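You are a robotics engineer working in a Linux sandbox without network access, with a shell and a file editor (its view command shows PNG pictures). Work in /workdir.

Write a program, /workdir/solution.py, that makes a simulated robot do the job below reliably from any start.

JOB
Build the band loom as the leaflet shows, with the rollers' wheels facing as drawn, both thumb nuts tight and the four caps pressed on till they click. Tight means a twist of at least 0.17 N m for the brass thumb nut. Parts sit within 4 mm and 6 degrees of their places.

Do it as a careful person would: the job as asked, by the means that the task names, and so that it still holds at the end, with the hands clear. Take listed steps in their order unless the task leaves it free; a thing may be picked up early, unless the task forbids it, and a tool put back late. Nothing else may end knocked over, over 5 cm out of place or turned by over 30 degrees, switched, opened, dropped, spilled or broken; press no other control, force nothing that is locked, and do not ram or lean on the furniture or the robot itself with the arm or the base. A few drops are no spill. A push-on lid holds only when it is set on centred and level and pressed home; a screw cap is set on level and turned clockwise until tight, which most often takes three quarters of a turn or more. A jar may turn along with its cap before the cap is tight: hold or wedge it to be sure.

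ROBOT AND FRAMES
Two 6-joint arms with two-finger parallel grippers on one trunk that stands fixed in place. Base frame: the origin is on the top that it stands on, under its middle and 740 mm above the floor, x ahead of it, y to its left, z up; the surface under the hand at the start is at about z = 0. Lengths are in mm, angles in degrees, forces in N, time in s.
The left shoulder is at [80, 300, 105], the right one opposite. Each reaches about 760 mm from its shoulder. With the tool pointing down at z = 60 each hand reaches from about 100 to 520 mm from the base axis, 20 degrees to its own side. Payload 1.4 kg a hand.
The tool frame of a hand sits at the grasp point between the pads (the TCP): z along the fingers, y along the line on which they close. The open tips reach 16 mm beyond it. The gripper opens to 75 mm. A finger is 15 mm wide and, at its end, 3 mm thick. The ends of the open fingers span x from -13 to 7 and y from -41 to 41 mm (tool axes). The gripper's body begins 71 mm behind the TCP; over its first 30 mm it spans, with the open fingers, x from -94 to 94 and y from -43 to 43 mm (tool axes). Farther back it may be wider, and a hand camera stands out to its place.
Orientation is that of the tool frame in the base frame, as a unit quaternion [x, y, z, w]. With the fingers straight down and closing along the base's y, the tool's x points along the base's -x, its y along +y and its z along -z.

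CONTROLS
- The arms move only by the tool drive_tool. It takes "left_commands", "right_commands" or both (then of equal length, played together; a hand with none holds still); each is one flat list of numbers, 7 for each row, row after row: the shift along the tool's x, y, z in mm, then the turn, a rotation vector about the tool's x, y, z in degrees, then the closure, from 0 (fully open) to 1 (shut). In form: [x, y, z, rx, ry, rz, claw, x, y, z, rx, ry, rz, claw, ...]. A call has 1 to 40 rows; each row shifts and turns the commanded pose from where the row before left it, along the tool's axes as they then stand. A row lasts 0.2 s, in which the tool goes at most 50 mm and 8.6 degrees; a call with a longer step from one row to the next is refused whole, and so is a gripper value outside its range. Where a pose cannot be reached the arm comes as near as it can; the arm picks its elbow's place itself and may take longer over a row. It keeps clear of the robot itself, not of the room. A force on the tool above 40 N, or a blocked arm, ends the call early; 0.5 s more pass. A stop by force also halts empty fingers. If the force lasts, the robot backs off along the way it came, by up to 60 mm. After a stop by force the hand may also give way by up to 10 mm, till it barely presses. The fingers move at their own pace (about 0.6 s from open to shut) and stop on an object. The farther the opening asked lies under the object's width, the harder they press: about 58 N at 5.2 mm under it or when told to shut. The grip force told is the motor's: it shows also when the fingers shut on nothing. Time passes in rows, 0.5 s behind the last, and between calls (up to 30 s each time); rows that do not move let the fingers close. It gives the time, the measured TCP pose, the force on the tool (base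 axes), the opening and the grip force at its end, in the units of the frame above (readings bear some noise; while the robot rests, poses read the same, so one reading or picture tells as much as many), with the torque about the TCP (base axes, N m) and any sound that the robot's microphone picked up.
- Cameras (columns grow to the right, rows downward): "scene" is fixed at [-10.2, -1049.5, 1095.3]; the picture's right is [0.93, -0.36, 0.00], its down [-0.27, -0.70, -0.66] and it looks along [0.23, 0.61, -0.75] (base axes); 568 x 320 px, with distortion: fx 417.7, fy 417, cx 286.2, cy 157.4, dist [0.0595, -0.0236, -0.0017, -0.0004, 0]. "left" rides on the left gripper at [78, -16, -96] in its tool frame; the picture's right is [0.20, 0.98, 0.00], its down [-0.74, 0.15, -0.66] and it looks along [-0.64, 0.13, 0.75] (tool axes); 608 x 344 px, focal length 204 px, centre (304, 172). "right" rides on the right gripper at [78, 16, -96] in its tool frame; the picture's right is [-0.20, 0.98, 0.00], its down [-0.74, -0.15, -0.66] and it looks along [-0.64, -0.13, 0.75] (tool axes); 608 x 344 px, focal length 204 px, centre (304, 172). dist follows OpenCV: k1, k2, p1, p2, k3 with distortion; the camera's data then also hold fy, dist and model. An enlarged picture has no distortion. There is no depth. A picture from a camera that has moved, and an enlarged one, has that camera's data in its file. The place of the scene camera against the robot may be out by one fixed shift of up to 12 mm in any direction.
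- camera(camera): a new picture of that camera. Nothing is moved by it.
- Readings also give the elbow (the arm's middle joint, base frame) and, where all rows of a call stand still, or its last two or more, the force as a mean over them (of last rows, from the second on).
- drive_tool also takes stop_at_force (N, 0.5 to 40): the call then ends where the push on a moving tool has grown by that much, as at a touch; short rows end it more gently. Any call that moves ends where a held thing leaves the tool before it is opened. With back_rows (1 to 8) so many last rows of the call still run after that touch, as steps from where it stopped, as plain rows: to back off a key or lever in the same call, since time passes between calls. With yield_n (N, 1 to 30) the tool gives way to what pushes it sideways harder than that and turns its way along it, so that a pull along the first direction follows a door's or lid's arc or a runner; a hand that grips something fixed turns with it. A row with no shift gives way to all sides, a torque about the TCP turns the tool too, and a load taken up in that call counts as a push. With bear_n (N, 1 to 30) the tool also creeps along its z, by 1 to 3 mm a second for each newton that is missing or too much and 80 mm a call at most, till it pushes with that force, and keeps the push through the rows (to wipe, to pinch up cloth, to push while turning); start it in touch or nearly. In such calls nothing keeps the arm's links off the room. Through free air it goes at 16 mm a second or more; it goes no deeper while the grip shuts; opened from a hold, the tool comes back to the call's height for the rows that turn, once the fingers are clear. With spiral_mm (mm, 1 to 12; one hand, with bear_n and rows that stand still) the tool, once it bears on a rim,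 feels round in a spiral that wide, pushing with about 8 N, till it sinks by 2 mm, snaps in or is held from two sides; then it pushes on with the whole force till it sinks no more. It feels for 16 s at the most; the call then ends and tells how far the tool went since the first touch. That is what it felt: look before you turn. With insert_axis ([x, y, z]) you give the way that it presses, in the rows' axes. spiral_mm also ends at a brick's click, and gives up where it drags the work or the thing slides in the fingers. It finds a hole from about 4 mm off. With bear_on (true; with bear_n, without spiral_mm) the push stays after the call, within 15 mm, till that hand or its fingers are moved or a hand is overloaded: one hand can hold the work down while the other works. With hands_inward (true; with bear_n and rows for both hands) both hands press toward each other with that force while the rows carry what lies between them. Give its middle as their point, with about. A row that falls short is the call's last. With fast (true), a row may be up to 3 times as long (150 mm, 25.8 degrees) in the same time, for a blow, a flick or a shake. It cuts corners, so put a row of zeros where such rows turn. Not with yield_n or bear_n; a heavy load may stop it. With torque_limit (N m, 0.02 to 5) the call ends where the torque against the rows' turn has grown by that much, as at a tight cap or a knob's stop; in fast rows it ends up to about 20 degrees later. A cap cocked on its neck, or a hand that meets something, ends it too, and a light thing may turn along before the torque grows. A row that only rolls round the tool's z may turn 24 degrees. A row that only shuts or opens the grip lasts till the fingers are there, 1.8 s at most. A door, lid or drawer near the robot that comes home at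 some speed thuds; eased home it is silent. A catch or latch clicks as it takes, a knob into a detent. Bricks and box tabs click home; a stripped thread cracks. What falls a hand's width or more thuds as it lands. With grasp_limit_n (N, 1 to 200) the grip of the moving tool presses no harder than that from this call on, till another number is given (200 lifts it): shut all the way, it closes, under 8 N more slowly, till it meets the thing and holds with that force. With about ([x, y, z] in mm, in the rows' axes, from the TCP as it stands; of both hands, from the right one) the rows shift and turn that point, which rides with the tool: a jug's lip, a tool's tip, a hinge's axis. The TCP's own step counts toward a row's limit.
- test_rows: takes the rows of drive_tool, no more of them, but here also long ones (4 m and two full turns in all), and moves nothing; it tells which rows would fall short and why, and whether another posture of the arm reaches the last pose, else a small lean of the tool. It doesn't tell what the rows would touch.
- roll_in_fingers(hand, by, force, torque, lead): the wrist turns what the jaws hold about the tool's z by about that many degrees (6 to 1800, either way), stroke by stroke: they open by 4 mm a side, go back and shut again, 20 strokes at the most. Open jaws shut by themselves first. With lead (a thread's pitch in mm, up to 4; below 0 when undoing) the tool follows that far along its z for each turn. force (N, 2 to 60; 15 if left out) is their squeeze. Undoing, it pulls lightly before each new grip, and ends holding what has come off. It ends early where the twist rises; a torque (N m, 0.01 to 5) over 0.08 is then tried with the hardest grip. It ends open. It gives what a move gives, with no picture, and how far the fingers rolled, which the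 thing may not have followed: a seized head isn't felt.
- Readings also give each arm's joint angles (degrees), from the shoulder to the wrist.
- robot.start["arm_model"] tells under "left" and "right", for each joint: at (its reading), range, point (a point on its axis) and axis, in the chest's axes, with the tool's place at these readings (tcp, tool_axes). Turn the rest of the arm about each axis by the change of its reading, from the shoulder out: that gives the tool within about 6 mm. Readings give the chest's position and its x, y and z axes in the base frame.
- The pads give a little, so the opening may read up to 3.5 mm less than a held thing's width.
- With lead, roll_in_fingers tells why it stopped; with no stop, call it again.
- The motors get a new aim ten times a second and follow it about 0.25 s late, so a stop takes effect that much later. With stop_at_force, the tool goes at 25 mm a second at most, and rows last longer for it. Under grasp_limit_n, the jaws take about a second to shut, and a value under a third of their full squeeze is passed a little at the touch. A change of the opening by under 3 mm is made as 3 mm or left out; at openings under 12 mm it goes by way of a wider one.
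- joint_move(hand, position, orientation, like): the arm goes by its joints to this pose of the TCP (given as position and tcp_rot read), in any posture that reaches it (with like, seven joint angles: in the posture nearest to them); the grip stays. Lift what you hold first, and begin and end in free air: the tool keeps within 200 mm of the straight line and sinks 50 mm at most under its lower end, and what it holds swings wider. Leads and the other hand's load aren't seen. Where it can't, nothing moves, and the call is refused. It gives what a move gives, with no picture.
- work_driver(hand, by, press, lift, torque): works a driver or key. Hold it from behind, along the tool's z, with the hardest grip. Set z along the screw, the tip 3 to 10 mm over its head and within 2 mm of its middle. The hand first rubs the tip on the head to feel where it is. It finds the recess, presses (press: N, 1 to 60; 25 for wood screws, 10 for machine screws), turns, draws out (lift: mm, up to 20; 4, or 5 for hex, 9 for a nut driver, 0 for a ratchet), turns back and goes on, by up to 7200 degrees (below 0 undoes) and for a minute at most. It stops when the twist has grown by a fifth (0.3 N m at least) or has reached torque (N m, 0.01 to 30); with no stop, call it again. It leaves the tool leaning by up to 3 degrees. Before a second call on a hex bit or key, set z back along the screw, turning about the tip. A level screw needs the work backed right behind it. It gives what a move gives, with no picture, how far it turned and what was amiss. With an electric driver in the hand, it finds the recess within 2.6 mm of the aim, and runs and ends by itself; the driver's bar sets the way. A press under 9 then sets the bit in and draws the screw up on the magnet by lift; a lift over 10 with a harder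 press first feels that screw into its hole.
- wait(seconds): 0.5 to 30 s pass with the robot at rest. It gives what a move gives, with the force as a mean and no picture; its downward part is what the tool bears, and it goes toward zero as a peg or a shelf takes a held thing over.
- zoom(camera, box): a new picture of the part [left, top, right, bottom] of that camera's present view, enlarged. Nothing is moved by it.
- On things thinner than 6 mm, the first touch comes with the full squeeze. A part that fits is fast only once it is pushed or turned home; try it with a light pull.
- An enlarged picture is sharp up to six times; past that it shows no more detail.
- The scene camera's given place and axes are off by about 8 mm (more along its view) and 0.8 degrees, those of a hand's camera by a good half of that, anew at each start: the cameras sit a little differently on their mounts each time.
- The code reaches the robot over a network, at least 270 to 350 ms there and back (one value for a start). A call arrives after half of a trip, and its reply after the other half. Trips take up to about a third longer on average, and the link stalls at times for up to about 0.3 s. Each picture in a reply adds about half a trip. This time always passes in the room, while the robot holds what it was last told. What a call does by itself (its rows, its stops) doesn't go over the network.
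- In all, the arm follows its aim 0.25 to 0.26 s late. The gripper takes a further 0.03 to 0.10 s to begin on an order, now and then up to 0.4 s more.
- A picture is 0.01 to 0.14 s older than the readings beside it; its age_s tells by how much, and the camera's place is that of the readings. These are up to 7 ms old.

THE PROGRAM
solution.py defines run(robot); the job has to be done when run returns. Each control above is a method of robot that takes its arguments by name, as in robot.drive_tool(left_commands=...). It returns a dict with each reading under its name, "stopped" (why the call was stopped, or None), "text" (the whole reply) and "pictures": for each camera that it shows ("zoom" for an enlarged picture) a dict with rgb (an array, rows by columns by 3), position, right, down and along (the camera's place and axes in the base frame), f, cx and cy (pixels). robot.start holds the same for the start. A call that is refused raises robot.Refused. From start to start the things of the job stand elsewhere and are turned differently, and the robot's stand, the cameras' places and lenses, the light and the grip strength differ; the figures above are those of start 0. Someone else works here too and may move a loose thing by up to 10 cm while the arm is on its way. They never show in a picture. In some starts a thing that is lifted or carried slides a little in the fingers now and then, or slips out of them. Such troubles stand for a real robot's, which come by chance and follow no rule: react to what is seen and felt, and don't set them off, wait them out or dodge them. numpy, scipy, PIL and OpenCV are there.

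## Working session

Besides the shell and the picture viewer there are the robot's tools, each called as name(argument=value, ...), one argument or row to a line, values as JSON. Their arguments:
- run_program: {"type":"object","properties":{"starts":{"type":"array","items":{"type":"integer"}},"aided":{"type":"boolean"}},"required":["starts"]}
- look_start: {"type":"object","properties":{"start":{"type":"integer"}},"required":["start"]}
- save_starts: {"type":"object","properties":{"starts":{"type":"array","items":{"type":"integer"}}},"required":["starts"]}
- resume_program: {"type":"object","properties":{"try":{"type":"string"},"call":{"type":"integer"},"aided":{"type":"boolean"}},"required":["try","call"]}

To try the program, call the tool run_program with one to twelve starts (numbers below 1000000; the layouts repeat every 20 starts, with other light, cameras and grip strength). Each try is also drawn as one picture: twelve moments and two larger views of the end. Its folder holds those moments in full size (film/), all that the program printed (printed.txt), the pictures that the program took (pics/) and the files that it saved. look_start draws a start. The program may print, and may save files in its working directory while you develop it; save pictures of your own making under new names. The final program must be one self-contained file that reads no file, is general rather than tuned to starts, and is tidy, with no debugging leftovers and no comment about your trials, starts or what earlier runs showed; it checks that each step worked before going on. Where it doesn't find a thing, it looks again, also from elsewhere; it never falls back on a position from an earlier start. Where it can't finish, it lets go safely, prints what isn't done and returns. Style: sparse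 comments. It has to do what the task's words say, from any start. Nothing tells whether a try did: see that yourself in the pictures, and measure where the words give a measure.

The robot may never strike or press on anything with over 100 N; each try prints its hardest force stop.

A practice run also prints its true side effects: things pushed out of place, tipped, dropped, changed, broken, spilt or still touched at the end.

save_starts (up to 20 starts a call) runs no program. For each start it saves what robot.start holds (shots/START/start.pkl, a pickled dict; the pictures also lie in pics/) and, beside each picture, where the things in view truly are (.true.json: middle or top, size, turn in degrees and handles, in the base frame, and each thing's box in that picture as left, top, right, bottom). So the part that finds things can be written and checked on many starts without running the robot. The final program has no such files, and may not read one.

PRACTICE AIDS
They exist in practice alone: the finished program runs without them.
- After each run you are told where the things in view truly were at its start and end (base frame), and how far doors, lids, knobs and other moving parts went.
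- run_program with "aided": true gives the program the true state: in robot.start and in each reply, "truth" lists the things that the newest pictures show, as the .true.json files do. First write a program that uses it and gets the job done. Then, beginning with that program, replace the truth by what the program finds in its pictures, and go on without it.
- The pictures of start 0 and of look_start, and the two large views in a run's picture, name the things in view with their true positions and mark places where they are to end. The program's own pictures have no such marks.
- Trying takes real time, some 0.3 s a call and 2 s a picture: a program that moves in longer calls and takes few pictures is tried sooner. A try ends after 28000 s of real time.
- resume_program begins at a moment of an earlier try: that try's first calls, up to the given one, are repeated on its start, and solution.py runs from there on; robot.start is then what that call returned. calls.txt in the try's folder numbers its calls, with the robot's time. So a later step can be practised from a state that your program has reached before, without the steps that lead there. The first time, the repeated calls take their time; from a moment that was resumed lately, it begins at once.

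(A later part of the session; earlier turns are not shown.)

```bash
cd /workdir && cat src/f_shop.py src/g_plan.py
```

```text
MAST = Shape().solid(block((-40, 60), (-45, 45), (0, 900)))
TABLE = grid((90, 610), (-660, 290), 25, 10)


RAILS, CRADLES = rails_shape(), cradles_shape()
RACK_LAYOUT = [(POST, pose((x, y, 54))) for x, y in RACK_POSTS] + [(PACK, pose((-35, 61, 37))), (COMB, pose((49, 71, 47)))]
STOCK = {BAR: 1, NUT: 2, POST: 4, GREEN: 1, RED: 1, CAP: 4, COMB: 1, PACK: 1}


def wall_shape(x, y, lean):
    """Leaflets that lean back from this line."""
    return Shape().solid([(x + lean * z + back, side, z) for back in (0, 400) for side in y for z in (0, 330)])


class Part:
    """A loose part; goal is its place in the base's frame once it has been built in."""

    def __init__(self, kind, T):
        self.kind, self.pose, self.goal = kind, T, None


class Workshop:
    """The two arms and what is known of the table."""

    def __init__(self, robot):
        self.hands = self.left, self.right = Hand(robot, "left"), Hand(robot, "right")
        self.random = np.random.default_rng(1)
        self.calibration, self.rack, self.board, self.parts, self.views = None, None, None, [], []
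        self.unknown = [wall_shape(420, (-900, 900), 0.3), Shape().solid(block((100, 700), (-900, 900), (0, 125))),
                        Shape().solid(block((100, 700), (330, 900), (0, 170)))]
        self.outlooks = {hand: self.sample_outlooks(hand) for hand in self.hands}

    @property
    def base(self):
        return self.calibration.base

    def sample_outlooks(self, hand):
        """High places for the hand to look from, with the camera's pose at each."""
        found = []
        for q in self.random.uniform((-65, -25, 40, 25, 45, -105), (70, 50, 140, 85, 135, 105), (16000, 6)):
            T = hand.chain.fk(q)
            if 170 < T[2, 3] < 270 and 130 < T[0, 3] < 450 and T[2, 2] < -0.68 and (T @ hand.mount)[2, 2] < -0.6:
                found.append((q, T))
        return found

    def things(self, but=None):
        """Shapes and poses of all that is known to lie on the table."""
        things = [(BASE, self.base)] if self.calibration else []
        for T, shapes in ((self.rack, (RACK.shape, RAILS)), (self.board, (BOARD.shape, CRADLES))):
            things += [(shape, T) for shape in shapes if T is not None]
        loads = [but, self.left.load, self.right.load]
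        return things + [(p.kind.shape, p.pose if p.goal is None else self.base @ p.goal)
                         for p in self.parts if p not in loads]

    def fence(self):
        """Leaflets and other kits stand all round the loom's things, so only the room among these counts as free."""
        corners = np.concatenate([apply(T, shape.corners()) for shape, T in self.things()])
        corners = np.r_[corners, corners[:8] + 40 * X]
        right, left = corners[:, 1].min(), corners[:, 1].max()
        self.unknown = [Shape().solid(block((100, 700), (left + near, 1000), (0, high))) for near, high in ((15, 50), (150, 170))]
        self.unknown.append(Shape().solid([(x, right - 45 - 0.6 * z - back, z) for x, back, z in block((400, 800), (0, 400), (0, 330))]))
        for y in np.arange(-900, 900, 100):
            near = abs(corners[:, 1] - np.clip(y + 50, right, left)) < 170
            self.unknown.append(wall_shape(corners[near, 0].max(initial=420) + 8, (y, y + 100), 0.62))

    def obstacles(self, hand, but=None, arms=True):
        other = self.hands[hand is self.left]
        joints = apply(other.arm.foot, other.chain.frames(other.q)[0])
        arm, cube = Shape(), block(*[(-50, 50)] * 3)
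        if arms:
            for a, b in zip(joints[:4], joints[1:5]):
                arm.solid(np.r_[a + cube, b + cube])
            arm.solid(apply(other.tool, gripper_points(75)))
        return Obstacles(self.things(but) + [(shape, np.eye(4)) for shape in (MAST, arm, *self.unknown)])

    def travel(self, hand, q, opening=None):
        points = gripper_points(round(max(hand.opening, opening or 0)))
        if hand.load:
            points = np.r_[points, apply(hand.in_tool, hand.load.kind.shape.corners())]
        if not hand.synced:
            hand.sync()
        hand.follow(self.obstacles(hand).route(hand, hand.q, q, points)[1:], opening=opening)

    def park(self, hand):
        q = np.array([-45, -18, 98, 72, 90, 0.0])
        if abs(hand.q - q).max() > 3:
            self.travel(hand, q)

    def seen(self, camera, points, reach):
        """Which points a camera at this pose sees steeply from above, clear of the fingers."""
        P = apply(inv(camera), points)
        u, v = (P[:, :2] / np.maximum(P[:, 2:], 1) * FOCAL).T
        free = (abs(u) < 285) & (abs(v) < 155) & ((v < -45) | (abs(u) > 175 + 0.5 * v))
        return free & (norm(P) < reach) & (camera[2, 3] - points[:, 2] > 0.6 * norm(P))

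    def go_look(self, hand, merit, count=1):
        """Goes to the outlook of the highest merit that can be reached."""
        obstacles, cameras = self.obstacles(hand), [hand.arm.foot @ T @ hand.mount for _, T in self.outlooks[hand]]
        ranks = [merit(q, camera) - 0.0005 * abs(q - hand.q).max() for (q, _), camera in zip(self.outlooks[hand], cameras)]
        for k in np.argsort(ranks)[::-1]:
            q = self.outlooks[hand][k][0]
            if ranks[k] <= 0:
                break
            if obstacles.clearance(hand, q, gripper_points(75)) > 20:
                try:
                    self.travel(hand, q, 75)
                except Trouble:
                    continue
                del self.outlooks[hand][k]
                return True
        return False

    def find_base(self, hand):
        """Looks from one place after another till the base is found."""
        area, places = grid((200, 440), (-330, 120), 30, DECK), grid((170, 490), (-330, 100), 8)
        for _ in range(6):
            self.go_look(hand, lambda q, camera: self.seen(camera, area, 430).mean())
            view = hand.look()
            picture, camera = view.pictures[0], view.camera
            found = picture.sweep(camera, BASE, np.eye(4), places, np.arange(0, 360, 4), 4, view.blind(picture))
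            fits = [Fit(view.pictures, BASE, inv(camera) @ flat(*place, yaw + turn), np.diag([9, 9, 9, 3, 3, 3.0]),
                        view.hidden()) for _, place, yaw in peaks(found, 14, 5) for turn in (0, 180)]
            best = max(fits, key=lambda fit: fit.score * (fit.count > 200))
            best = Fit(view.pictures, BASE, best.pose, np.diag([4, 4, 4, 1, 1, 1.0]), view.hidden())
            log("base", hand.name, round(best.score, 2), best.count, [round(f.score, 2) for f in fits])
            if best.score > 0.75 and best.count > 200:
                T = camera @ best.pose
                self.calibration = Calibration([h.arm for h in self.hands], flat(*T[:2, 3], 0, yaw_of(T)))
                self.calibration.add(hand.arm, view.q, view.way, hand.mount @ best.pose, best.cov)
                return
        raise Trouble("the loom's base was not found")

    def sight_base(self, view, covers=(), least=60):
        """Fits the base in a view, adds that to the calibration and gives the base's place as seen."""
        hand = view.hand
        spread = np.linalg.cholesky(self.calibration.doubt(hand.arm, view.q, view.way) + np.diag([1, 1, 1, .1, .1, .1]))
        guess = inv(view.camera) @ self.base
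        fit = Fit(view.pictures, BASE, guess, 1.3 * spread, view.hidden(covers))
        log("sight", hand.name, round(fit.score, 2), fit.count, untwist(inv(guess) @ fit.pose), show=(view, fit))
        if fit.score < 0.7 or fit.count < least:
            return None
        if fit.count > 140:
            self.calibration.add(hand.arm, view.q, view.way, hand.mount @ fit.pose, fit.cov)
        return view.camera @ fit.pose

    def calibrate(self, hand):
        """Looks at the base from where its seen place is least certain, till it is certain."""
        outline = apply(self.base, grid((-170, 170), (-60, 60), 30, DECK))
        views = []

        def merit(q, camera):
            share = self.seen(camera, outline, 380).mean()
            return share and share > 0.5 and share * np.trace(self.calibration.doubt(hand.arm, q, 0)[:3, :3]) ** 0.5

        while len(views) < 10 and sum(v[0] is hand.arm for v in self.calibration.views) < 5:
            if not self.go_look(hand, merit):
                break
            views.append(hand.look())
            self.sight_base(views[-1])
        return views

    def survey(self, hand, cells, limit=6):
        """Looks till these cells of the table have been seen."""
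        views = []
        while len(cells) and len(views) < limit:
            if not self.go_look(hand, lambda q, camera: self.seen(camera, cells, 440).sum() / 100):
                break
            views.append(hand.look())
            cells = cells[~self.seen(views[-1].camera, cells, 460)]
        return views, cells

    def balance(self, hand, views):
        """Sets a camera's white from the base's wood and the brightness of its pictures."""
        wood, colours = apply(self.base, np.r_[grid((-35, 55), (20, 55), 10, DECK), grid((90, 160), (-25, 25), 10, DECK)]), []
        for view in views:
            picture, P = view.pictures[-1], apply(inv(view.camera), wood)
            pixels = picture.project(P)
            colours += list(picture.sample(pixels[None])[0][picture.inside(pixels) & ~view.hidden()(P)])
        level = 0.95 * np.median([np.percentile(view.pictures[-1].rgb[..., 1], 85) for view in views])
        hand.white = (level * np.median([c / max(c[1], 1) for c in colours], axis=0) / (1.15, 1, 0.75)).astype("f")

    def place_trays(self):
        """Tells the rack, with its upright parts, from the rollers' board."""
        trays, loaded = find_trays(self.views), Shape(rounding=0.2).add(RACK.shape, np.eye(4)).add(RAILS, np.eye(4))
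        for kind, T in RACK_LAYOUT:
            loaded.add(kind.shape, T)
        loaded.edges = loaded.edges[::2]
        near = [[view for view in self.views if norm((view.camera - T)[:2, 3]) < 420] for T in trays]
        fits = []
        for (k, T), turn in itertools.product(enumerate(trays), (0, 180)):
            score, T = fit_in_views(near[k], loaded, T @ flat(0, 0, 0, turn), 6, 2)
            yes, all_ = colour_votes(near[k], PACK.tone, apply(T @ dict(RACK_LAYOUT)[PACK], block((-15, 0, 15), (0,), (10, 25))))
            fits.append((score + 0.3 * yes.sum() / (1 + all_.sum()), T, k))
        log("racks", [round(fit[0], 2) for fit in fits])
        score, rack, k = max(fits, key=lambda fit: fit[0], default=(0, None, 0))
        if score < 0.65 or len(trays) < 2:
            return False
        self.rack, self.board = rack, fit_in_views(near[1 - k], BOARD.shape, trays[1 - k], 6, 2)[1]
        self.parts = [Part(kind, rack @ T) for kind, T in RACK_LAYOUT]
        return True

    def floor(self, place):
        """The height of the table, tray or base under a place."""
        for T, size, height in ((self.base, (172, 66), DECK), (self.rack, (85, 145), TRAY_FLOOR), (self.board, (80, 145), TRAY_FLOOR)):
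            if (abs(apply(inv(T), place)[:2]) < size).all():
                return height
        return 0.0

    def detect(self, kind, views, rests):
        """Poses at which these views show parts of this kind that are not known yet, the surest first."""
        found, known = [], [(p.pose if p.goal is None else self.base @ p.goal)[:3, 3] for p in self.parts if p.kind is kind]
        limit = apply(self.rack, block((-85, 85), (-145, 145), (0,)))[:, 1].max() + 15
        yaws = np.arange(0, 360 if kind in (GREEN, RED) else 180, 90 if kind is NUT else 12)
        for view, rest in itertools.product(views, rests):
            height = apply(rest, kind.mark)[2]
            for spot in spots(view, kind, height + 4):
                floor = self.floor(spot) + (4.3 if kind in (GREEN, RED) and self.floor(spot) == TRAY_FLOOR else 0)
                eye = view.camera[:3, 3]
                spot = eye + (spot - eye) * (floor + height - eye[2]) / (spot[2] - eye[2])
                if not (60 < spot[0] < 680 and -720 < spot[1] < limit) or sum(norm(spot - f[2]) < 12 for f in found) > 3:
                    continue
                score, T = match(view, kind, rest, spot * (1, 1, 0) + Z * floor, 7, (), yaws)
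                if score > 0.3 and all(norm(T[:3, 3] - other) > 18 for other in known):
                    found.append((score, T[:3, 3], spot, T))
        merged = []
        for _, place, _, T in peaks(found, 20, 12):
            scores = sorted([f[0] for f in found if norm(f[1] - place) < 14] + [0.3, 0.3])[::-1]
            merged.append((0.6 * scores[0] + 0.25 * scores[1] + 0.15 * scores[2], place, T))
        log("detect", kind.name, [(round(float(s), 2), p.round()) for s, p, _ in peaks(merged, 20, 6)])
        return [T for score, _, T in peaks(merged, 20, 12) if score > 0.45]

    def take_stock(self, views):
        for kind, count in STOCK.items():
            count -= sum(part.kind is kind for part in self.parts)
            if count > 0:
                self.parts += [Part(kind, T) for T in self.detect(kind, views, kind.rests[:1])[:count]]
        return len(self.parts) == sum(STOCK.values())

    def start_up(self):
        for hand in self.hands:
            hand.sync()
            self.park(hand)
            hand.fit_mount()
        for hand in (self.right, self.left):
            if not self.calibration:
                self.find_base(hand)
            views, cells = self.calibrate(hand), TABLE[(TABLE[:, 1] + 40) * hand.side > -30]
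            self.balance(hand, views)
            for view in views:
                cells = cells[~self.seen(view.camera, cells, 440)]
            self.views += views + self.survey(hand, cells)[0]
            self.park(hand)
        self.place_trays()
        self.take_stock(self.views)
        self.face_board()
        self.fence()

    def face_board(self):
        """Turns the board's pose so that its cradles lie at the rollers' end."""
        rollers = [apply(inv(self.board), part.pose[:3, 3])[1] for part in self.parts if part.kind in (GREEN, RED)]
        self.board = self.board @ flat(0, 0, 0, 180 * (sum(rollers) > 0))
# Where the pads may take each kind of part: their middle, the line they close on, the width there and a cost.
HOLDS = {
    BAR: [((0, y, 1), axis, width, abs(y) / 8) for y in (0, -16, 16, -32, 32) for axis, width in ((X, 22), (Z, 12))],
    NUT: [((0, 0, 2.6), rot(Z, a) @ X, 25, 0) for a in range(0, 180, 15)],
    POST: [((0, 0, 0), Y, 12, 0), ((0, 0, -8), X, 50, 3)],
    CAP: [((0, 0, 4), Y, 22, 0), ((0, 0, 4), X, 32, 1)],
    COMB: [((0, y, z), X, 8, abs(y) / 10 + (z - 5) / 15) for y in (0, -18, 18) for z in (5, 20)],
    PACK: [((0, 0, 8), Y, 12, 0), ((0, 0, 18), Y, 12, 1), ((0, 0, 8), X, 58, 6)],
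    **{kind: [((0, y, 0), X, width, abs(y + 6) / 12) for y in (-6, -22, 10, 22)] for kind, width in ((GREEN, 26), (RED, 32))},
}
FINGERTIP = block((-6, 7), (0,), (15.5,))


class Grip:
    """A hand's pose in the frame of the part that it holds."""

    def __init__(self, hand, kind, T, width, merit=0.0):
        self.hand, self.kind, self.pose, self.width, self.merit = hand, kind, T, width, merit
        self.opening = min(75, width + 16)
        self.stand_off = 38 - apply(inv(T), kind.shape.corners())[:, 2].min()


def tool_poses(kind, T, floor):
    """The ways in which a tool may stand on a part at T with its tips over the floor: (cost, pose, width)."""
    for centre, axis, width, cost in HOLDS[kind]:
        axis = T[:3, :3] @ axis
        if abs(axis[2]) > 0.25:
            continue
        down = axis * axis[2] - Z
        for y, tilt in itertools.product((axis, -axis), range(-56, 57, 8)):
            z = rot(y, tilt) @ down / norm(down)
            tool = pose(apply(T, centre), np.c_[np.cross(y, z), y, z])
            back = max(4, (apply(tool, FINGERTIP)[:, 2].min() - floor - 2) / z[2])
            if back < 12.5:
                yield cost + abs(tilt) / 16 + (tilt / 32) ** 2, inv(T) @ tool @ pose(-back * Z), width


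class Planner:
    """Chooses the hand, the grip and, if one grip can't do it, a place to set the part down on the way."""

    def __init__(self, shop, part, goal):
        self.shop, self.part, self.kind, self.goal = shop, part, part.kind, shop.base @ goal
        self.obstacles = shop.obstacles(shop.left, part, arms=False)
        self.stations = None

    def ease(self, grip, T, least=-np.inf):
        """Zero if the grip has all the room it wants at a part at T; less if it is tight, or -inf."""
        hand, tool = grip.hand, T @ grip.pose
        places, margins = [], []
        for P in (tool, tool @ pose(-grip.stand_off * Z), shifted(tool, 40 * Z)):
            places.append(hand.arm.angles(P))
            margins.append(hand.chain.margin(places[-1]))
            if margins[-1] < 2:
                return -np.inf
        ease = -max(0, 9 - min(margins)) * 0.6
        if ease <= least:
            return -np.inf
        points = gripper_points(round(grip.opening))
        tips = points[:, 2] > 5
        room = self.obstacles.clearance(hand, places[0], points[~tips])
        if room < 2.5 or self.obstacles.clearance(hand, places[0], points[tips]) < 0.5:
            return -np.inf
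        room = min(room, self.obstacles.clearance(hand, places[1], gripper_points(75)))
        return ease - max(0, 8 - room) * 0.8 if room > 2.5 else -np.inf

    def grips(self, T):
        found = []
        for cost, G, width in tool_poses(self.kind, T, apply(T, self.kind.shape.corners())[:, 2].min()):
            for hand in self.shop.hands:
                grip = Grip(hand, self.kind, G, width)
                grip.merit = self.ease(grip, T) - cost
                found += [grip] * bool(grip.merit > -np.inf)
        return sorted(found, key=lambda grip: -grip.merit)

    def placing(self, grip, T, final, least=-np.inf):
        """The easiest way to set a gripped part at T or a pose that looks the same: (ease, pose)."""
        best, slope = (least, None), 180 - tilt_of(grip.pose)
        if final and self.kind is NUT and slope > 5:
            return best
        for twin in self.kind.twins:
            tool = T @ twin @ grip.pose
            if tool[2, 2] < -0.5 and abs(tool[2, 1]) < (0.15 if self.kind in (GREEN, RED) else 0.4):
                swing = gap(tool, self.part.pose @ grip.pose)[1] / 120 + (1 + tool[2, 2]) * 2
                ease = self.ease(grip, T @ twin, best[0] + swing) - swing
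                best = max(best, (ease, T @ twin), key=lambda v: v[0])
        return best

    def direct(self, grips, T, final):
        """The best of these grips for carrying the part to T: (merit, grip, pose)."""
        best = (-np.inf, None, None)
        for grip in grips:
            if grip.merit > best[0]:
                ease, place = self.placing(grip, T, final, best[0] - grip.merit)
                if place is not None:
                    best = (grip.merit + ease, grip, place)
        return best

    def free_spots(self):
        """Clear places on the table, first those that both hands reach best."""
        spots = grid((130, 330), (-260, 200), 20)
        ring = np.c_[circle(1, 16), np.zeros(16)] * np.ptp(self.kind.shape.corners(), axis=0).max() / 2
        rated = []
        for spot in spots:
            room = self.obstacles.distance(spot + np.r_[ring, ring / 2] + 8 * Z, 45, False)
            far = max(norm(spot - hand.arm.foot[:3, 3] - hand.chain.foot) for hand in self.shop.hands)
            rated += [(2 * room - far, spot)] * bool(room > 15)
        return [spot for _, spot in peaks(rated, 60, 3)]

    def choose(self, grips):
        """The first move toward the goal with one of these grips: (grip, where the part goes, whether that is the goal)."""
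        merit, grip, place = self.direct(grips, self.goal, True)
        best = (merit + (12 if self.kind is COMB else 5), grip, place, True)
        rests = self.kind.rests[:1] if tilt_of(self.part.pose) < 120 or self.kind is not CAP else self.kind.rests[1::2]
        for spot in self.free_spots() if best[0] < 0 else ():
            for rest, yaw in itertools.product(rests, range(0, 180, 180 if self.kind is NUT else 30)):
                for T in [flat(*spot, yaw + turn) @ rest for turn in (0, 180) if not turn or self.kind in (GREEN, RED) or rest[2, 2] < 0.5]:
                    merit, grip, place = self.direct(grips, T, False)
                    if merit > best[0]:
                        onward = self.grips(T)
                        merit += self.direct(onward, self.goal, True)[0] if rest[2, 2] > 0.5 else max([g.merit for g in onward], default=-np.inf)
                        best = max(best, (merit, grip, place, False), key=lambda v: v[0])
            if best[0] > -6:
                break
        if best[1] is None:
            raise Trouble("no way to carry it")
        log("plan", self.kind.name, best[1].hand.name, "final" if best[3] else best[2][:2, 3].round(), round(best[0], 1), "tilt", round(180 - tilt_of(best[1].pose)), "w", best[1].width)
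        return best[1:]
```

```bash
cd /workdir && cat src/b_vision.py src/e_find.py
```

```text
class Shape:
    """Edges to look for in pictures, and convex solids that hide things or must be avoided."""

    def __init__(self, step=3.0, rounding=0.0):
        self.step, self.rounding, self.edges, self.rods, self.solids = step, rounding, np.zeros((0, 5, 3)), [], []

    def line(self, a, b, face1, face2, bright=(0, 0, 0), trim=1.0):
        a, b = np.asarray(a, float), np.asarray(b, float)
        length, inward = norm(b - a), np.add(face1, face2) * self.rounding * (1 - max(np.dot(face1, face2), 0))
        count = max(1, round((length - 2 * trim) / self.step))
        for t in trim + (np.arange(count) + 0.5) / count * (length - 2 * trim):
            row = [a + (b - a) * t / length - inward, (b - a) / length, face1, face2, bright]
            self.edges = np.concatenate([self.edges, [row]])
        return self

    def solid(self, points):
        hull = ConvexHull(points)
        self.solids.append((np.unique(hull.equations.round(5), axis=0), hull.points[hull.vertices]))
        return self

    def prism(self, outline, low, high, frame=np.eye(3), convex=True):
        """An anticlockwise outline in the frame's xy plane, drawn out along its z."""
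        ends = [np.c_[outline, np.full(len(outline), h)] @ frame.T for h in (low, high)]
        axis = frame[:, 2]
        sides = np.cross(np.roll(ends[0], -1, axis=0) - ends[0], axis)
        sides /= norm(sides)[:, None]
        for i, side in enumerate(sides):
            for ring, face in zip(ends, (-axis, axis)):
                self.line(ring[i], ring[(i + 1) % len(ring)], side, face)
            if side @ sides[i - 1] < 0.8:
                self.line(ends[0][i], ends[1][i], side, sides[i - 1])
        return self.solid(np.concatenate(ends)) if convex else self

    def box(self, x, y, low, high, at=(0, 0)):
        return self.prism(rectangle(x, y) + at, low, high)

    def opening(self, outline, height, frame=np.eye(3)):
        """The rim of a hole in the face at this height; the face is brighter than the hole."""
        ring, up = np.c_[outline, np.full(len(outline), height)] @ frame.T, frame[:, 2]
        for a, b in zip(ring, np.roll(ring, -1, axis=0)):
            self.line(a, b, up, up, np.cross(b - a, up), trim=min(1.0, norm(b - a) / 4))
        return self

    def rod(self, radius, low, high, frame=np.eye(3), at=(0, 0), rims=(True, True), bevel=0.0):
        count = int(np.clip(2 * np.pi * radius / self.step, 12, 40))
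        axis, centre = frame[:, 2], frame @ (*at, 0)
        out = np.c_[circle(1, count), np.zeros(count)] @ frame.T
        for h, sign, rim in zip((low, high), (-1, 1), rims):
            for r in out if rim else ():
                point = centre + r * (radius - bevel) + axis * (h - sign * bevel)
                self.edges = np.concatenate([self.edges, [[point, np.cross(axis, r), r, sign * axis, 0 * r]]])
        self.rods.append((centre + axis * (low + 1.5), centre + axis * (high - 1.5), radius))
        ring = np.c_[circle(radius - bevel, 12), np.zeros(12)] @ frame.T + centre
        return self.solid(np.concatenate([ring + axis * (low + bevel), ring + axis * (high - bevel)]))

    def add(self, shape, T):
        edges = shape.edges @ T[:3, :3].T
        edges[:, 0] += T[:3, 3]
        self.edges = np.concatenate([self.edges, edges])
        self.rods += [(apply(T, a), apply(T, b), radius) for a, b, radius in shape.rods]
        for _, corners in shape.solids:
            self.solid(apply(T, corners))
        return self

    def seen_from(self, eye):
        """Points, directions and bright sides of the edges that face the eye."""
        point, along, face1, face2, bright = self.edges.transpose(1, 0, 2)
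        ray = (eye - point) / norm(eye - point)[:, None]
        c1, c2 = (ray * face1).sum(1), (ray * face2).sum(1)
        keep = (np.maximum(c1, c2) > 0.05) & ((np.minimum(c1, c2) < 0.02) | (np.minimum(c1, c2) > 0.15))
        found = [np.stack([point, along, bright], 1)[keep]]
        for a, b, radius in self.rods:
            axis = (b - a) / norm(b - a)
            out = eye - a - axis * (axis @ (eye - a))
            c = radius / max(norm(out), radius)
            for sign in (-1, 1):
                r = (c * out + sign * np.sqrt(1 - c * c) * np.cross(axis, out)) / norm(out) * radius
                found.append([[p + r, axis, 0 * r] for p in np.linspace(a, b, 1 + int(norm(b - a) / self.step))])
        found = np.concatenate(found)
        return found[~self.hides(eye, found[:, 0], -0.15 - self.rounding)]

    def hides(self, eye, points, grow=0.0):
        hidden = np.zeros(len(points), bool)
        for planes, _ in self.solids:
            start = points @ planes[:, :3].T + planes[:, 3] - grow
            rate = (eye - points) @ planes[:, :3].T
            t = -start / np.where(abs(rate) < 1e-9, 1e-9, rate)
            enter, leave = np.where(rate < 0, t, 0).max(1), np.where(rate >= 0, t, 1).min(1)
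            hidden |= np.maximum(enter, 0) < np.minimum(leave, 1)
        return hidden

    def distance(self, points):
        return np.min([(points @ p[:, :3].T + p[:, 3]).max(1) for p, _ in self.solids], axis=0)

    def corners(self):
        return np.concatenate([corners for _, corners in self.solids])


def rectangle(x, y):
    return np.array([(-x, -y), (x, -y), (x, y), (-x, y)]) / 2


def circle(radius, count):
    a = np.arange(count) * 2 * np.pi / count
    return radius * np.c_[np.cos(a), np.sin(a)]


PICTURE, FOCAL = np.array([608, 344]), 204.0


def camera_pose(data):
    axes = np.array([data["right"], data["down"], data["along"]], float).T
    return pose(data["position"], Rotation.from_matrix(axes).as_matrix())


class Picture:
    def __init__(self, data):
        self.rgb = np.asarray(data["rgb"], np.float32)
        self.f, self.centre = data["f"], np.array([data["cx"], data["cy"]]) - 0.5
        self.size = np.array(self.rgb.shape[1::-1])

    def project(self, points):
        return points[..., :2] / np.maximum(points[..., 2:], 1) * self.f + self.centre

    def rays(self, pixels):
        return np.c_[(np.atleast_2d(pixels) - self.centre) / self.f, np.ones(len(np.atleast_2d(pixels)))]

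    def inside(self, pixels, border=3):
        return ((pixels > border) & (pixels < self.size - 1 - border)).all(-1)

    def sample(self, pixels, image=None):
        p = pixels.astype(np.float32)
        return cv2.remap(self.rgb if image is None else image, p[..., 0], p[..., 1], cv2.INTER_LINEAR,
                         borderMode=cv2.BORDER_REPLICATE)

    def edge_peaks(self, pixels, normal, polarity, reach):
        """Strength and sub-pixel place of the colour steps along each normal."""
        s = np.arange(-reach - 4, reach + 5)
        line = pixels[:, None] + s[None, :, None] * normal[:, None]
        along = normal[:, None, ::-1] * (1, -1)
        profile = sum(self.sample(line + k * along) for k in (-2, -1, 0, 1, 2)) / 5
        slope = gaussian_filter1d(profile, 0.9, axis=1, order=1)
        light = slope.mean(2)
        size = np.sqrt(light ** 2 + 2 * ((slope - light[..., None]) ** 2).sum(2))
        level = gaussian_filter1d(profile.mean(2), 2.5, axis=1) + 40
        before, here, after = size[:, 3:-5], size[:, 4:-4], size[:, 5:-3]
        peak = (here > before) & (here >= after) & (light[:, 4:-4] * polarity[:, None] >= 0)
        contrast = here / level[:, 4:-4]
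        strength = peak * np.clip((contrast - 0.008) / (contrast + 0.02), 0, 1)
        return strength, s[4:-4] + peak * (after - before) / (2 * np.maximum(2 * here - before - after, 1e-6))

    @functools.lru_cache(4)
    def edge_maps(self, slack):
        """For eight directions, how near each pixel lies to an edge across that direction."""
        image = cv2.GaussianBlur(self.rgb, (0, 0), 0.8)
        level = cv2.GaussianBlur(image.mean(2), (0, 0), 2.5) + 40
        gx, gy = (cv2.Sobel(image, cv2.CV_32F, *d, scale=1 / 8) for d in ((1, 0), (0, 1)))
        sizes, maps = [], []
        directions = circle(1, 16)[:8].astype("f")
        for c, s in directions:
            slope = c * gx + s * gy
            light = slope.mean(2, keepdims=True)
            sizes.append(np.sqrt(light[..., 0] ** 2 + 2 * ((slope - light) ** 2).sum(2)) / level)
        for k, (c, s) in enumerate(directions):
            beside = [cv2.warpAffine(sizes[k], np.array([[1, 0, d * c], [0, 1, d * s]]), self.size) for d in (1, -1)]
            ridge = (sizes[k] >= np.maximum(*beside)) & (sizes[k] > 2.2 * sizes[k - 4])
            strength = (ridge * np.clip((sizes[k] - 0.01) / (sizes[k] + 0.015), 0, 1)).astype("f")
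            near = cv2.dilate(strength, cv2.getStructuringElement(cv2.MORPH_ELLIPSE, (2 * slack + 1,) * 2))
            near = cv2.GaussianBlur(near, (0, 0), 0.6 * slack)
            maps.append(near - 0.6 * cv2.blur(near, (12 * slack + 1,) * 2))
        return np.array(maps)

    def sweep(self, camera, shape, rest, places, yaws, slack, hidden):
        """Scores a shape that rests so, at these places and turns; gives (score, place, yaw)."""
        maps, back, found = self.edge_maps(slack), inv(camera), []
        tiles = np.unique(places[:, :2] // 90, axis=0, return_inverse=True)[1].ravel()
        for tile in range(tiles.max() + 1):
            here = places[tiles == tile]
            middle, scores = here.mean(0), []
            for yaw in yaws:
                T = back @ flat(*middle, yaw) @ rest
                edges = shape.seen_from(inv(T)[:3, 3])
                edges = edges[::1 + len(edges) // 110]
                P = apply(T, edges[:, 0])
                tangent = self.project(P + 0.1 * edges[:, 1] @ T[:3, :3].T) - self.project(P)
                turn = np.rint(np.arctan2(tangent[:, 1], tangent[:, 0]) * 8 / np.pi + 4).astype(int) % 8
                weight = norm(tangent) / norm(tangent).sum()
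                u, v = np.rint(self.project(P + ((here - middle) @ camera[:3, :3])[:, None])).astype(int).T
                u, v = np.clip(u, 0, self.size[0] - 1), np.clip(v, 0, self.size[1] - 1)
                scores.append(weight @ np.where(hidden[v, u], 0.08, maps[turn[:, None], v, u]))
            found += zip(np.max(scores, 0), here, np.asarray(yaws)[np.argmax(scores, 0)])
        return found


def peaks(found, apart, count):
    """The best of (score, place, ...) that lie apart from each other."""
    best = []
    for item in sorted(found, key=lambda item: -item[0]):
        if all(norm(item[1] - other[1]) > apart for other in best):
            best.append(item)
            if len(best) == count:
                break
    return best


def grid(x, y, step, z=0.0):
    return block(np.arange(x[0], x[1] + 0.1, step), np.arange(y[0], y[1] + 0.1, step), (z,))


class Fit:
    """Pose of a shape in the camera's frame, fitted to the edges in pictures from one place.

    spread maps unit noise to twists in the shape's frame and says how far off the guess may be.
    hidden tells which points in the camera's frame other things cover."""

    def __init__(self, pictures, shape, guess, spread, hidden=None, keep=None):
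        self.pictures, self.shape, self.hidden, self.keep = pictures, shape, hidden, keep
        self.guess, self.spread, self.pose = guess, spread, guess
        self.x, self.score, self.count = np.zeros(spread.shape[1]), 0.0, 0
        self.cov = spread @ spread.T
        random = np.random.default_rng(0)
        for width in (1.0, 0.25):
            if not self.search(width, random):
                return
        for sigma in (1.5, 1.0, 0.7):
            if not self.polish(sigma):
                return

    def move(self, x):
        self.x, self.pose = x, self.guess @ twist(self.spread @ x)

    def samples(self, pictures):
        point, along, bright = self.shape.seen_from(inv(self.pose)[:3, 3]).transpose(1, 0, 2)
        P, R = apply(self.pose, point), self.pose[:3, :3]
        free = P[:, 2] > 20
        if self.hidden:
            free &= ~self.hidden(P)
        if self.keep:
            free &= self.keep(point)
        for picture in pictures:
            pixels = picture.project(P)
            tangent = picture.project(P + 0.1 * along @ R.T) - pixels
            use = free & picture.inside(pixels) & (norm(tangent) > 0.02 * picture.f / np.maximum(P[:, 2], 1))
            if use.sum() < 2:
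                continue
            free = free & ~use
            p, pixels = P[use], pixels[use]
            normal = tangent[use, ::-1] * (-1, 1) / norm(tangent[use])[:, None]
            push = np.c_[normal, -(normal * p[:, :2]).sum(1) / p[:, 2]] * (picture.f / p[:, 2:]) @ R
            J = np.c_[push, np.radians(np.cross(point[use], push))]
            yield picture, pixels, normal, np.sign((push * bright[use]).sum(1)), J

    def search(self, width, random):
        """Annealed particle search over the edge responses, widest picture first."""
        found = list(self.samples(self.pictures[::-1] if width == 1 else self.pictures))
        if sum(len(f[1]) for f in found) < 8:
            return False
        J = np.concatenate([f[4] for f in found]) @ self.spread
        reach = int(np.clip(3 * width * np.percentile(norm(J), 80), 5, 70))
        strength = np.concatenate([f[0].edge_peaks(*f[1:4], reach)[0] for f in found])
        some = random.permutation(len(J))[:220]
        J, strength = J[some], strength[some]
        s = np.arange(2 * reach + 1)
        cloud = random.normal(size=(2500, len(self.x))) * width
        cloud[0] = 0
        shape = np.linalg.cholesky(np.linalg.inv(J.T @ J / len(J) + np.eye(len(self.x)) * (reach / width / 8) ** 2))
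        for sigma in np.geomspace(max(reach / 8, 1.3), 1.2, 5):
            field = (strength[:, None, :] * np.exp(-0.5 * ((s[:, None] - s) / sigma) ** 2).astype("f")).max(2)
            field = np.pad(field, ((0, 0), (1, 1)))
            place = np.clip(np.rint(cloud @ J.T).astype(int) + reach + 1, 0, 2 * reach + 2)
            score = field[np.arange(len(J)), place].mean(1) - 0.004 * ((cloud + self.x) ** 2).sum(1)
            best = cloud[np.argsort(-score)[:40]]
            noise = random.normal(size=(1200, len(self.x))) @ shape.T * sigma * 0.6
            cloud = np.concatenate([best, np.repeat(best, 30, axis=0) + noise])
        self.move(self.x + best[0])
        return True

    def polish(self, sigma):
        found = list(self.samples(self.pictures))
        if sum(len(f[1]) for f in found) < 8:
            self.score = 0.0
            return False
        peaks = [f[0].edge_peaks(*f[1:4], 5) for f in found]
        strength, place = (np.concatenate(v) for v in zip(*peaks))
        J = np.concatenate([f[4] for f in found]) @ self.spread
        noise = np.concatenate([np.hypot(1.2, 0.5 * norm(f[4][:, :3])) for f in found])
        rows, step = np.arange(len(J)), np.zeros(len(self.x))
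        for _ in range(5):
            off = place - (J @ step)[:, None]
            weight = strength * np.exp(-0.5 * (off / (sigma * noise[:, None] / 1.2)) ** 2)
            k = weight.argmax(1)
            w = weight[rows, k] / noise ** 2
            H = (J.T * w) @ J + np.eye(len(step))
            step = np.linalg.solve(H, (J.T * w) @ place[rows, k] - self.x)
        self.move(self.x + step)
        self.cov = self.spread @ np.linalg.inv(H) @ self.spread.T
        self.count = len(J)
        self.score = float(((strength > 0.15) & (abs(off) < 0.9 * noise[:, None])).any(1).mean())
        return True
class Kind:
    """A sort of thing: its shape, its colour, which of its solids bear that, and how it may rest."""

    def __init__(self, name, shape, tone, rests=(), painted=slice(None), twins=(), plain=1.0):
        self.name, self.shape, self.tone, self.plain = name, shape, tone, plain
        self.painted, self.twins = shape.solids[painted], [np.eye(4)] + [pose(R=R) for R in twins]
        self.mark = np.concatenate([corners for _, corners in self.painted]).mean(0)
        self.rests = [pose(-Z * (shape.corners() @ R[2]).min(), R) for R in (np.eye(3), *rests)]


HALF_TURNS = [rot(axis, 180) for axis in (Z, X, Y)]
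ROUND = {name: [rot(axis, a) for a in range(15, 360, 15)] for name, axis in (("y", Y), ("z", Z))}
BLUE, WOOD = ((-0.55, -0.08), (0.03, 0.5), (-1.6, 0.2)), ((0.09, 0.34), (-0.62, -0.19), (-1.1, 0.6))
BASE = base_shape()
RACK = Kind("rack", tray_shape(170), BLUE, painted=slice(1))
BOARD = Kind("board", tray_shape(160), BLUE, painted=slice(1))
BAR = Kind("bar", bar_shape(), ((0.11, 0.38), (-0.33, 0.0), (-1.5, -0.25)), [rot(Y, 90)], twins=HALF_TURNS)
NUT = Kind("nut", nut_shape(), ((0.06, 0.4), (-2.5, -0.62), (-1.3, 0.7)), [rot(X, 180)], twins=ROUND["z"])
POST = Kind("post", post_shape(), WOOD, [rot(X, 90)], twins=HALF_TURNS[:1], plain=0.0)
GREEN = Kind("green roller", roller_shape(False), ((-1.5, -0.28), (-1.1, -0.2), (-2, 0.5)), (), slice(1), ROUND["y"])
RED = Kind("red roller", roller_shape(True), ((0.55, 2.5), (-0.45, 0.3), (-1.5, 0.7)), (), slice(1), ROUND["y"], 0.5)
CAP = Kind("cap", cap_shape(), ((-0.2, 0.2), (-0.4, 0.2), (-5, -0.65)),
           [rot(X, 90), rot(X, 180), rot(Y, 90)], twins=HALF_TURNS[:1])
COMB = Kind("comb", comb_shape(), ((-0.1, 0.11), (-0.22, 0.08), (-0.6, 1)), [rot(Y, 90)], twins=HALF_TURNS[:1], plain=0.0)
PACK = Kind("card pack", pack_shape(), ((0.3, 0.8), (-1.4, -0.42), (-1, 0.7)), [rot(X, 90)], twins=HALF_TURNS[:1])


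def colour_match(view, kind, T, covers=()):
    """How well the kind's colour fills its outline at T (camera frame) and stops there; and the share in sight."""
    picture = view.pictures[0]
    toned, free = view.toned(picture, kind.tone), ~view.blind(picture)
    for shape, place in covers:
        there = inv(view.camera) @ place
        if norm(there[:3, 3]) < norm(T[:3, 3]):
            free &= view.outline(picture, shape.solids, there) == 0
    inside = view.outline(picture, kind.painted, T)
    size = int(np.clip(2.0 * picture.f / max(T[2, 3], 50), 1, 8))
    core = cv2.erode(inside, np.ones((size + 1,) * 2)) > 0
    ring = cv2.dilate(inside, np.ones((6 * size + 1,) * 2)) > cv2.dilate(inside, np.ones((2 * size + 1,) * 2))
    if (core & free).sum() < 12 or not (ring & free).any():
        return 0.0, 0.0
    whole = cv2.contourArea(cv2.convexHull(picture.project(apply(T, np.concatenate([c for _, c in kind.painted]))).astype("f")))
    return toned[core & free].mean() - kind.plain * toned[ring & free].mean(), min(1, (free & (inside > 0)).sum() / whole)


def resting_spread(T, shift, turn, lift=2.0, tip=1.0):
    """How far off the pose of a thing that lies on something level may be."""
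    return adjoint(pose(R=T[:3, :3].T)) @ np.diag([shift, shift, lift, tip, tip, turn])


def spots(view, kind, height):
    """Places at this height where the picture shows a patch of the kind's colour and about its size."""
    picture, camera = view.pictures[-1], view.camera
    mask = (view.toned(picture, kind.tone) & ~view.blind(picture)).astype(np.uint8)
    mask = cv2.morphologyEx(cv2.morphologyEx(mask, cv2.MORPH_CLOSE, np.ones((3, 3))), cv2.MORPH_OPEN, np.ones((2, 2)))
    _, _, stats, middles = cv2.connectedComponentsWithStats(mask)
    sizes = np.sort(np.ptp(np.concatenate([corners for _, corners in kind.painted]), axis=0))
    for area, ray in zip(stats[1:, 4], picture.rays(middles[1:]) @ camera[:3, :3].T if len(stats) > 1 else ()):
        if ray[2] < -0.4 * norm(ray):
            depth = (height - camera[2, 3]) / ray[2]
            area *= (depth / picture.f) ** 2 / norm(ray)
            if 0.35 * sizes[0] * sizes[2] < area < 2.6 * sizes[1] * sizes[2] and depth * norm(ray) < 520:
                yield camera[:3, 3] + depth * ray


def match(view, kind, rest, place, reach, covers=(), yaws=np.arange(0, 360, 10)):
    """The best fit of a thing that rests so, with its mark near this place: (score, pose)."""
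    picture, camera, best = view.pictures[-1], view.camera, (0.0, None)
    centred = shifted(rest, -apply(rest, kind.mark) * (1, 1, 0))
    slack = 2 if reach < 30 else 3
    step = slack * norm(place - camera[:3, 3]) / picture.f
    places = grid(place[0] + np.array([-reach, reach]), place[1] + np.array([-reach, reach]), step, place[2])
    for _, spot, yaw in peaks(picture.sweep(camera, kind.shape, centred, places, yaws, slack, view.blind(picture)), 2 * step, 2):
        T = flat(*spot, yaw) @ centred
        fit = Fit(view.pictures, kind.shape, inv(camera) @ T, resting_spread(T, step, 0.5 * (yaws[1] - yaws[0])), view.hidden(covers))
        colour, share = colour_match(view, kind, fit.pose, covers)
        best = max(best, (fit.score * colour * min(1, share / 0.7), camera @ fit.pose), key=lambda v: v[0])
    return best


def colour_votes(views, tone, points):
    """For each point, how many views show it with this colour, and how many show it at all."""
    yes, all_ = np.zeros(len(points)), np.zeros(len(points))
    for view in views:
        picture, P = view.pictures[-1], apply(inv(view.camera), points)
        u, v = np.clip(np.rint(picture.project(P)), 0, picture.size - 1).astype(int).T
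        seen = ~view.blind(picture)[v, u] & (P[:, 2] > 30) & (view.camera[2, 3] - points[:, 2] > 0.4 * norm(P))
        yes += seen & view.toned(picture, tone)[v, u]
        all_ += seen
    return yes, all_


def find_trays(views):
    """The poses, up to a half turn, of the two largest blue rectangles of a tray's size."""
    xs, ys = np.arange(0, 750, 4.0), np.arange(-800, 650, 4.0)
    cells = block(xs, ys, (TRAY_FLOOR,))
    yes, all_ = colour_votes(views, BLUE, cells)
    blue = (np.minimum(3 * yes, all_) / (all_ + 0.2) - 0.15 * (all_ > 0)).reshape(len(xs), -1).astype("f")
    patch, found = grid((-180, 180), (-180, 180), 4), []
    for yaw in range(0, 180, 2):
        edge = (abs(patch @ rot(Z, yaw))[:, :2] - (78.5, 141)).max(1)
        kernel = np.where(edge < 0, 1 + 2 * (edge > -12), -3 * (edge < 16)).reshape(91, 91) / (edge < 0).sum()
        score = cv2.filter2D(blue, -1, kernel, borderType=cv2.BORDER_CONSTANT)
        top = np.flatnonzero((score == cv2.dilate(score, np.ones((31, 31)))) & (score > 0.3))
        found += [(score.flat[k], cells[k] * (1, 1, 0), yaw) for k in top]
    log("trays", [(round(float(s), 2), p[:2], y) for s, p, y in peaks(found, 150, 3)])
    return [flat(*place, yaw) for _, place, yaw in peaks(found, 150, 2)]


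def fit_in_views(views, shape, T, shift, turn):
    """Corrects the place of a large thing that stands on the table: (score, pose)."""
    steps, weights = [], []
    for view in views:
        fit = Fit(view.pictures, shape, inv(view.camera) @ T, resting_spread(T, shift, turn, 2, 0.5), view.hidden())
        if fit.count > 80 and norm(fit.pose[:3, 3]) < 450:
            steps.append((*untwist(inv(T) @ view.camera @ fit.pose)[[0, 1, 5]], fit.score))
            weights.append(fit.count * fit.score ** 6)
    if not sum(weights):
        return 0.0, T
    x, y, yaw, score = np.average(steps, 0, weights)
    return score, T @ flat(x, y, 0, yaw)
```

```bash
cd /workdir && cat solution.py; ls runs | tail -20; cat dev/devlog.py; cat tools/fits.py; ls start0/pics; ls dev
```

```text
exec(open('/workdir/dev/rt.py').read())
def run(robot):
    robot,w,_=restore(robot,'013_start9/up')
    goal=pose((-135,46,54)); part=min([p for p in w.parts if p.kind is POST],key=lambda p:norm((p.pose-w.base@goal)[:3,3]))
    pl=Planner(w,part,goal); grip,T,final=pl.choose(pl.grips(part.pose)); hand=grip.hand
    w.pick(part,grip); goal=inv(w.base)@T
    T=w.hover(hand,goal,20); checkpoint(w,'posthover',T=T,goal=goal,grip=grip)
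    q=hand.arm.angles(shifted(T,24*Z)); up=hand.arm.angles(shifted(T,44*Z))-q; log('up',up)
    for name,d,n in (('vert',up,4),('vert fast',up,2),('oblique',np.where(abs(up)<1.2,1.2*np.sign(up),up),4),('oblique slow',np.where(abs(up)<1.2,1.2*np.sign(up),up),8)):
        c=q-np.sign(d)*hand.FRICTION*(abs(d)>.6)
        for k in range(8):
            hand.send([hand.cmd+(c+d-hand.cmd)*t for t in (.5,1,1)]+[c+d*t for t in np.linspace(1,0,n+1)[1:]]+[c])
            log(name,hand.q-q,off(hand,shifted(T,24*Z)))
            if k<3: c=c-(hand.q-q)*(1,.7,.5)[k]
011_start4
011_start5
011_start6
011_start7
011_start9
012_start11
012_start12
012_start13
012_start14
012_start15
012_start16
012_start17
012_start18
012_start19
013_start9
014_start9
015_start9
016_start9
017_start0
018_start9
import pickle, os, numpy as np, cv2, time
class Logged:
    """Wraps the robot; appends every call and reply to log.pkl (pictures as PNG)."""
    def __init__(self, robot, first=0):
        self._r=robot; self.start=robot.start; self.Refused=robot.Refused; self.n=first
        self._f=open('log.pkl','wb'); self._put('start',{},robot.start)
    def _put(self,name,kw,r):
        r=dict(r)
        if r.get('pictures'):
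            r['pictures']={c:{**p,'rgb':cv2.imencode('.png',np.asarray(p['rgb']))[1]} for c,p in r['pictures'].items()}
        pickle.dump((self.n,name,kw,r),self._f); self._f.flush()
    def note(self,tag,data):
        pickle.dump((self.n,'note',tag,data),self._f); self._f.flush()
    def __getattr__(self,name):
        fn=getattr(self._r,name)
        def call(**kw):
            self.n+=1
            try: r=fn(**kw)
            except self.Refused as e:
                self._put(name,kw,{'refused':str(e)}); raise
            self._put(name,kw,r); return r
        return call
def load(run):
    out=[]
    with open(os.path.join(run,'log.pkl'),'rb') as f:
        while True:
            try: n,name,kw,r=pickle.load(f)
            except EOFError: break
            if name!='note' and r.get('pictures'):
                for p in r['pictures'].values(): p['rgb']=cv2.imdecode(p['rgb'],1)
            out.append((n,name,kw,r))
    return out
import sys,glob,cv2,numpy as np
sys.path.insert(0,'/workdir/tools'); from sheet import sheet
run=glob.glob('/workdir/runs/'+sys.argv[1]+'*')[0]; wide='w' in sys.argv[2]
ims=[cv2.imread('%s/fits/%04d.jpg'%(run,int(n))) for n in sys.argv[3:]]
sheet([i if wide else np.ascontiguousarray(i[:,:608]) for i in ims],int(sys.argv[2].strip('w')),'/workdir/view/s.png',1.0,sys.argv[3:])
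000_left.json
000_left.png
000_right.json
000_right.png
000_scene.json
000_scene.png
__pycache__
common.py
devlog.py
fload.py
kin.py
offl.py
replay.py
rt.py
t1.py
t10.py
t11.py
t12.py
t13.py
t14.py
t15.py
t16.py
t17.py
t18.py
t19.py
t2.py
t20.py
t21.py
t22.py
t23.py
t24.py
t3.py
t4.py
t5.py
t6.py
t6b.py
t7.py
t8.py
t9.py
```

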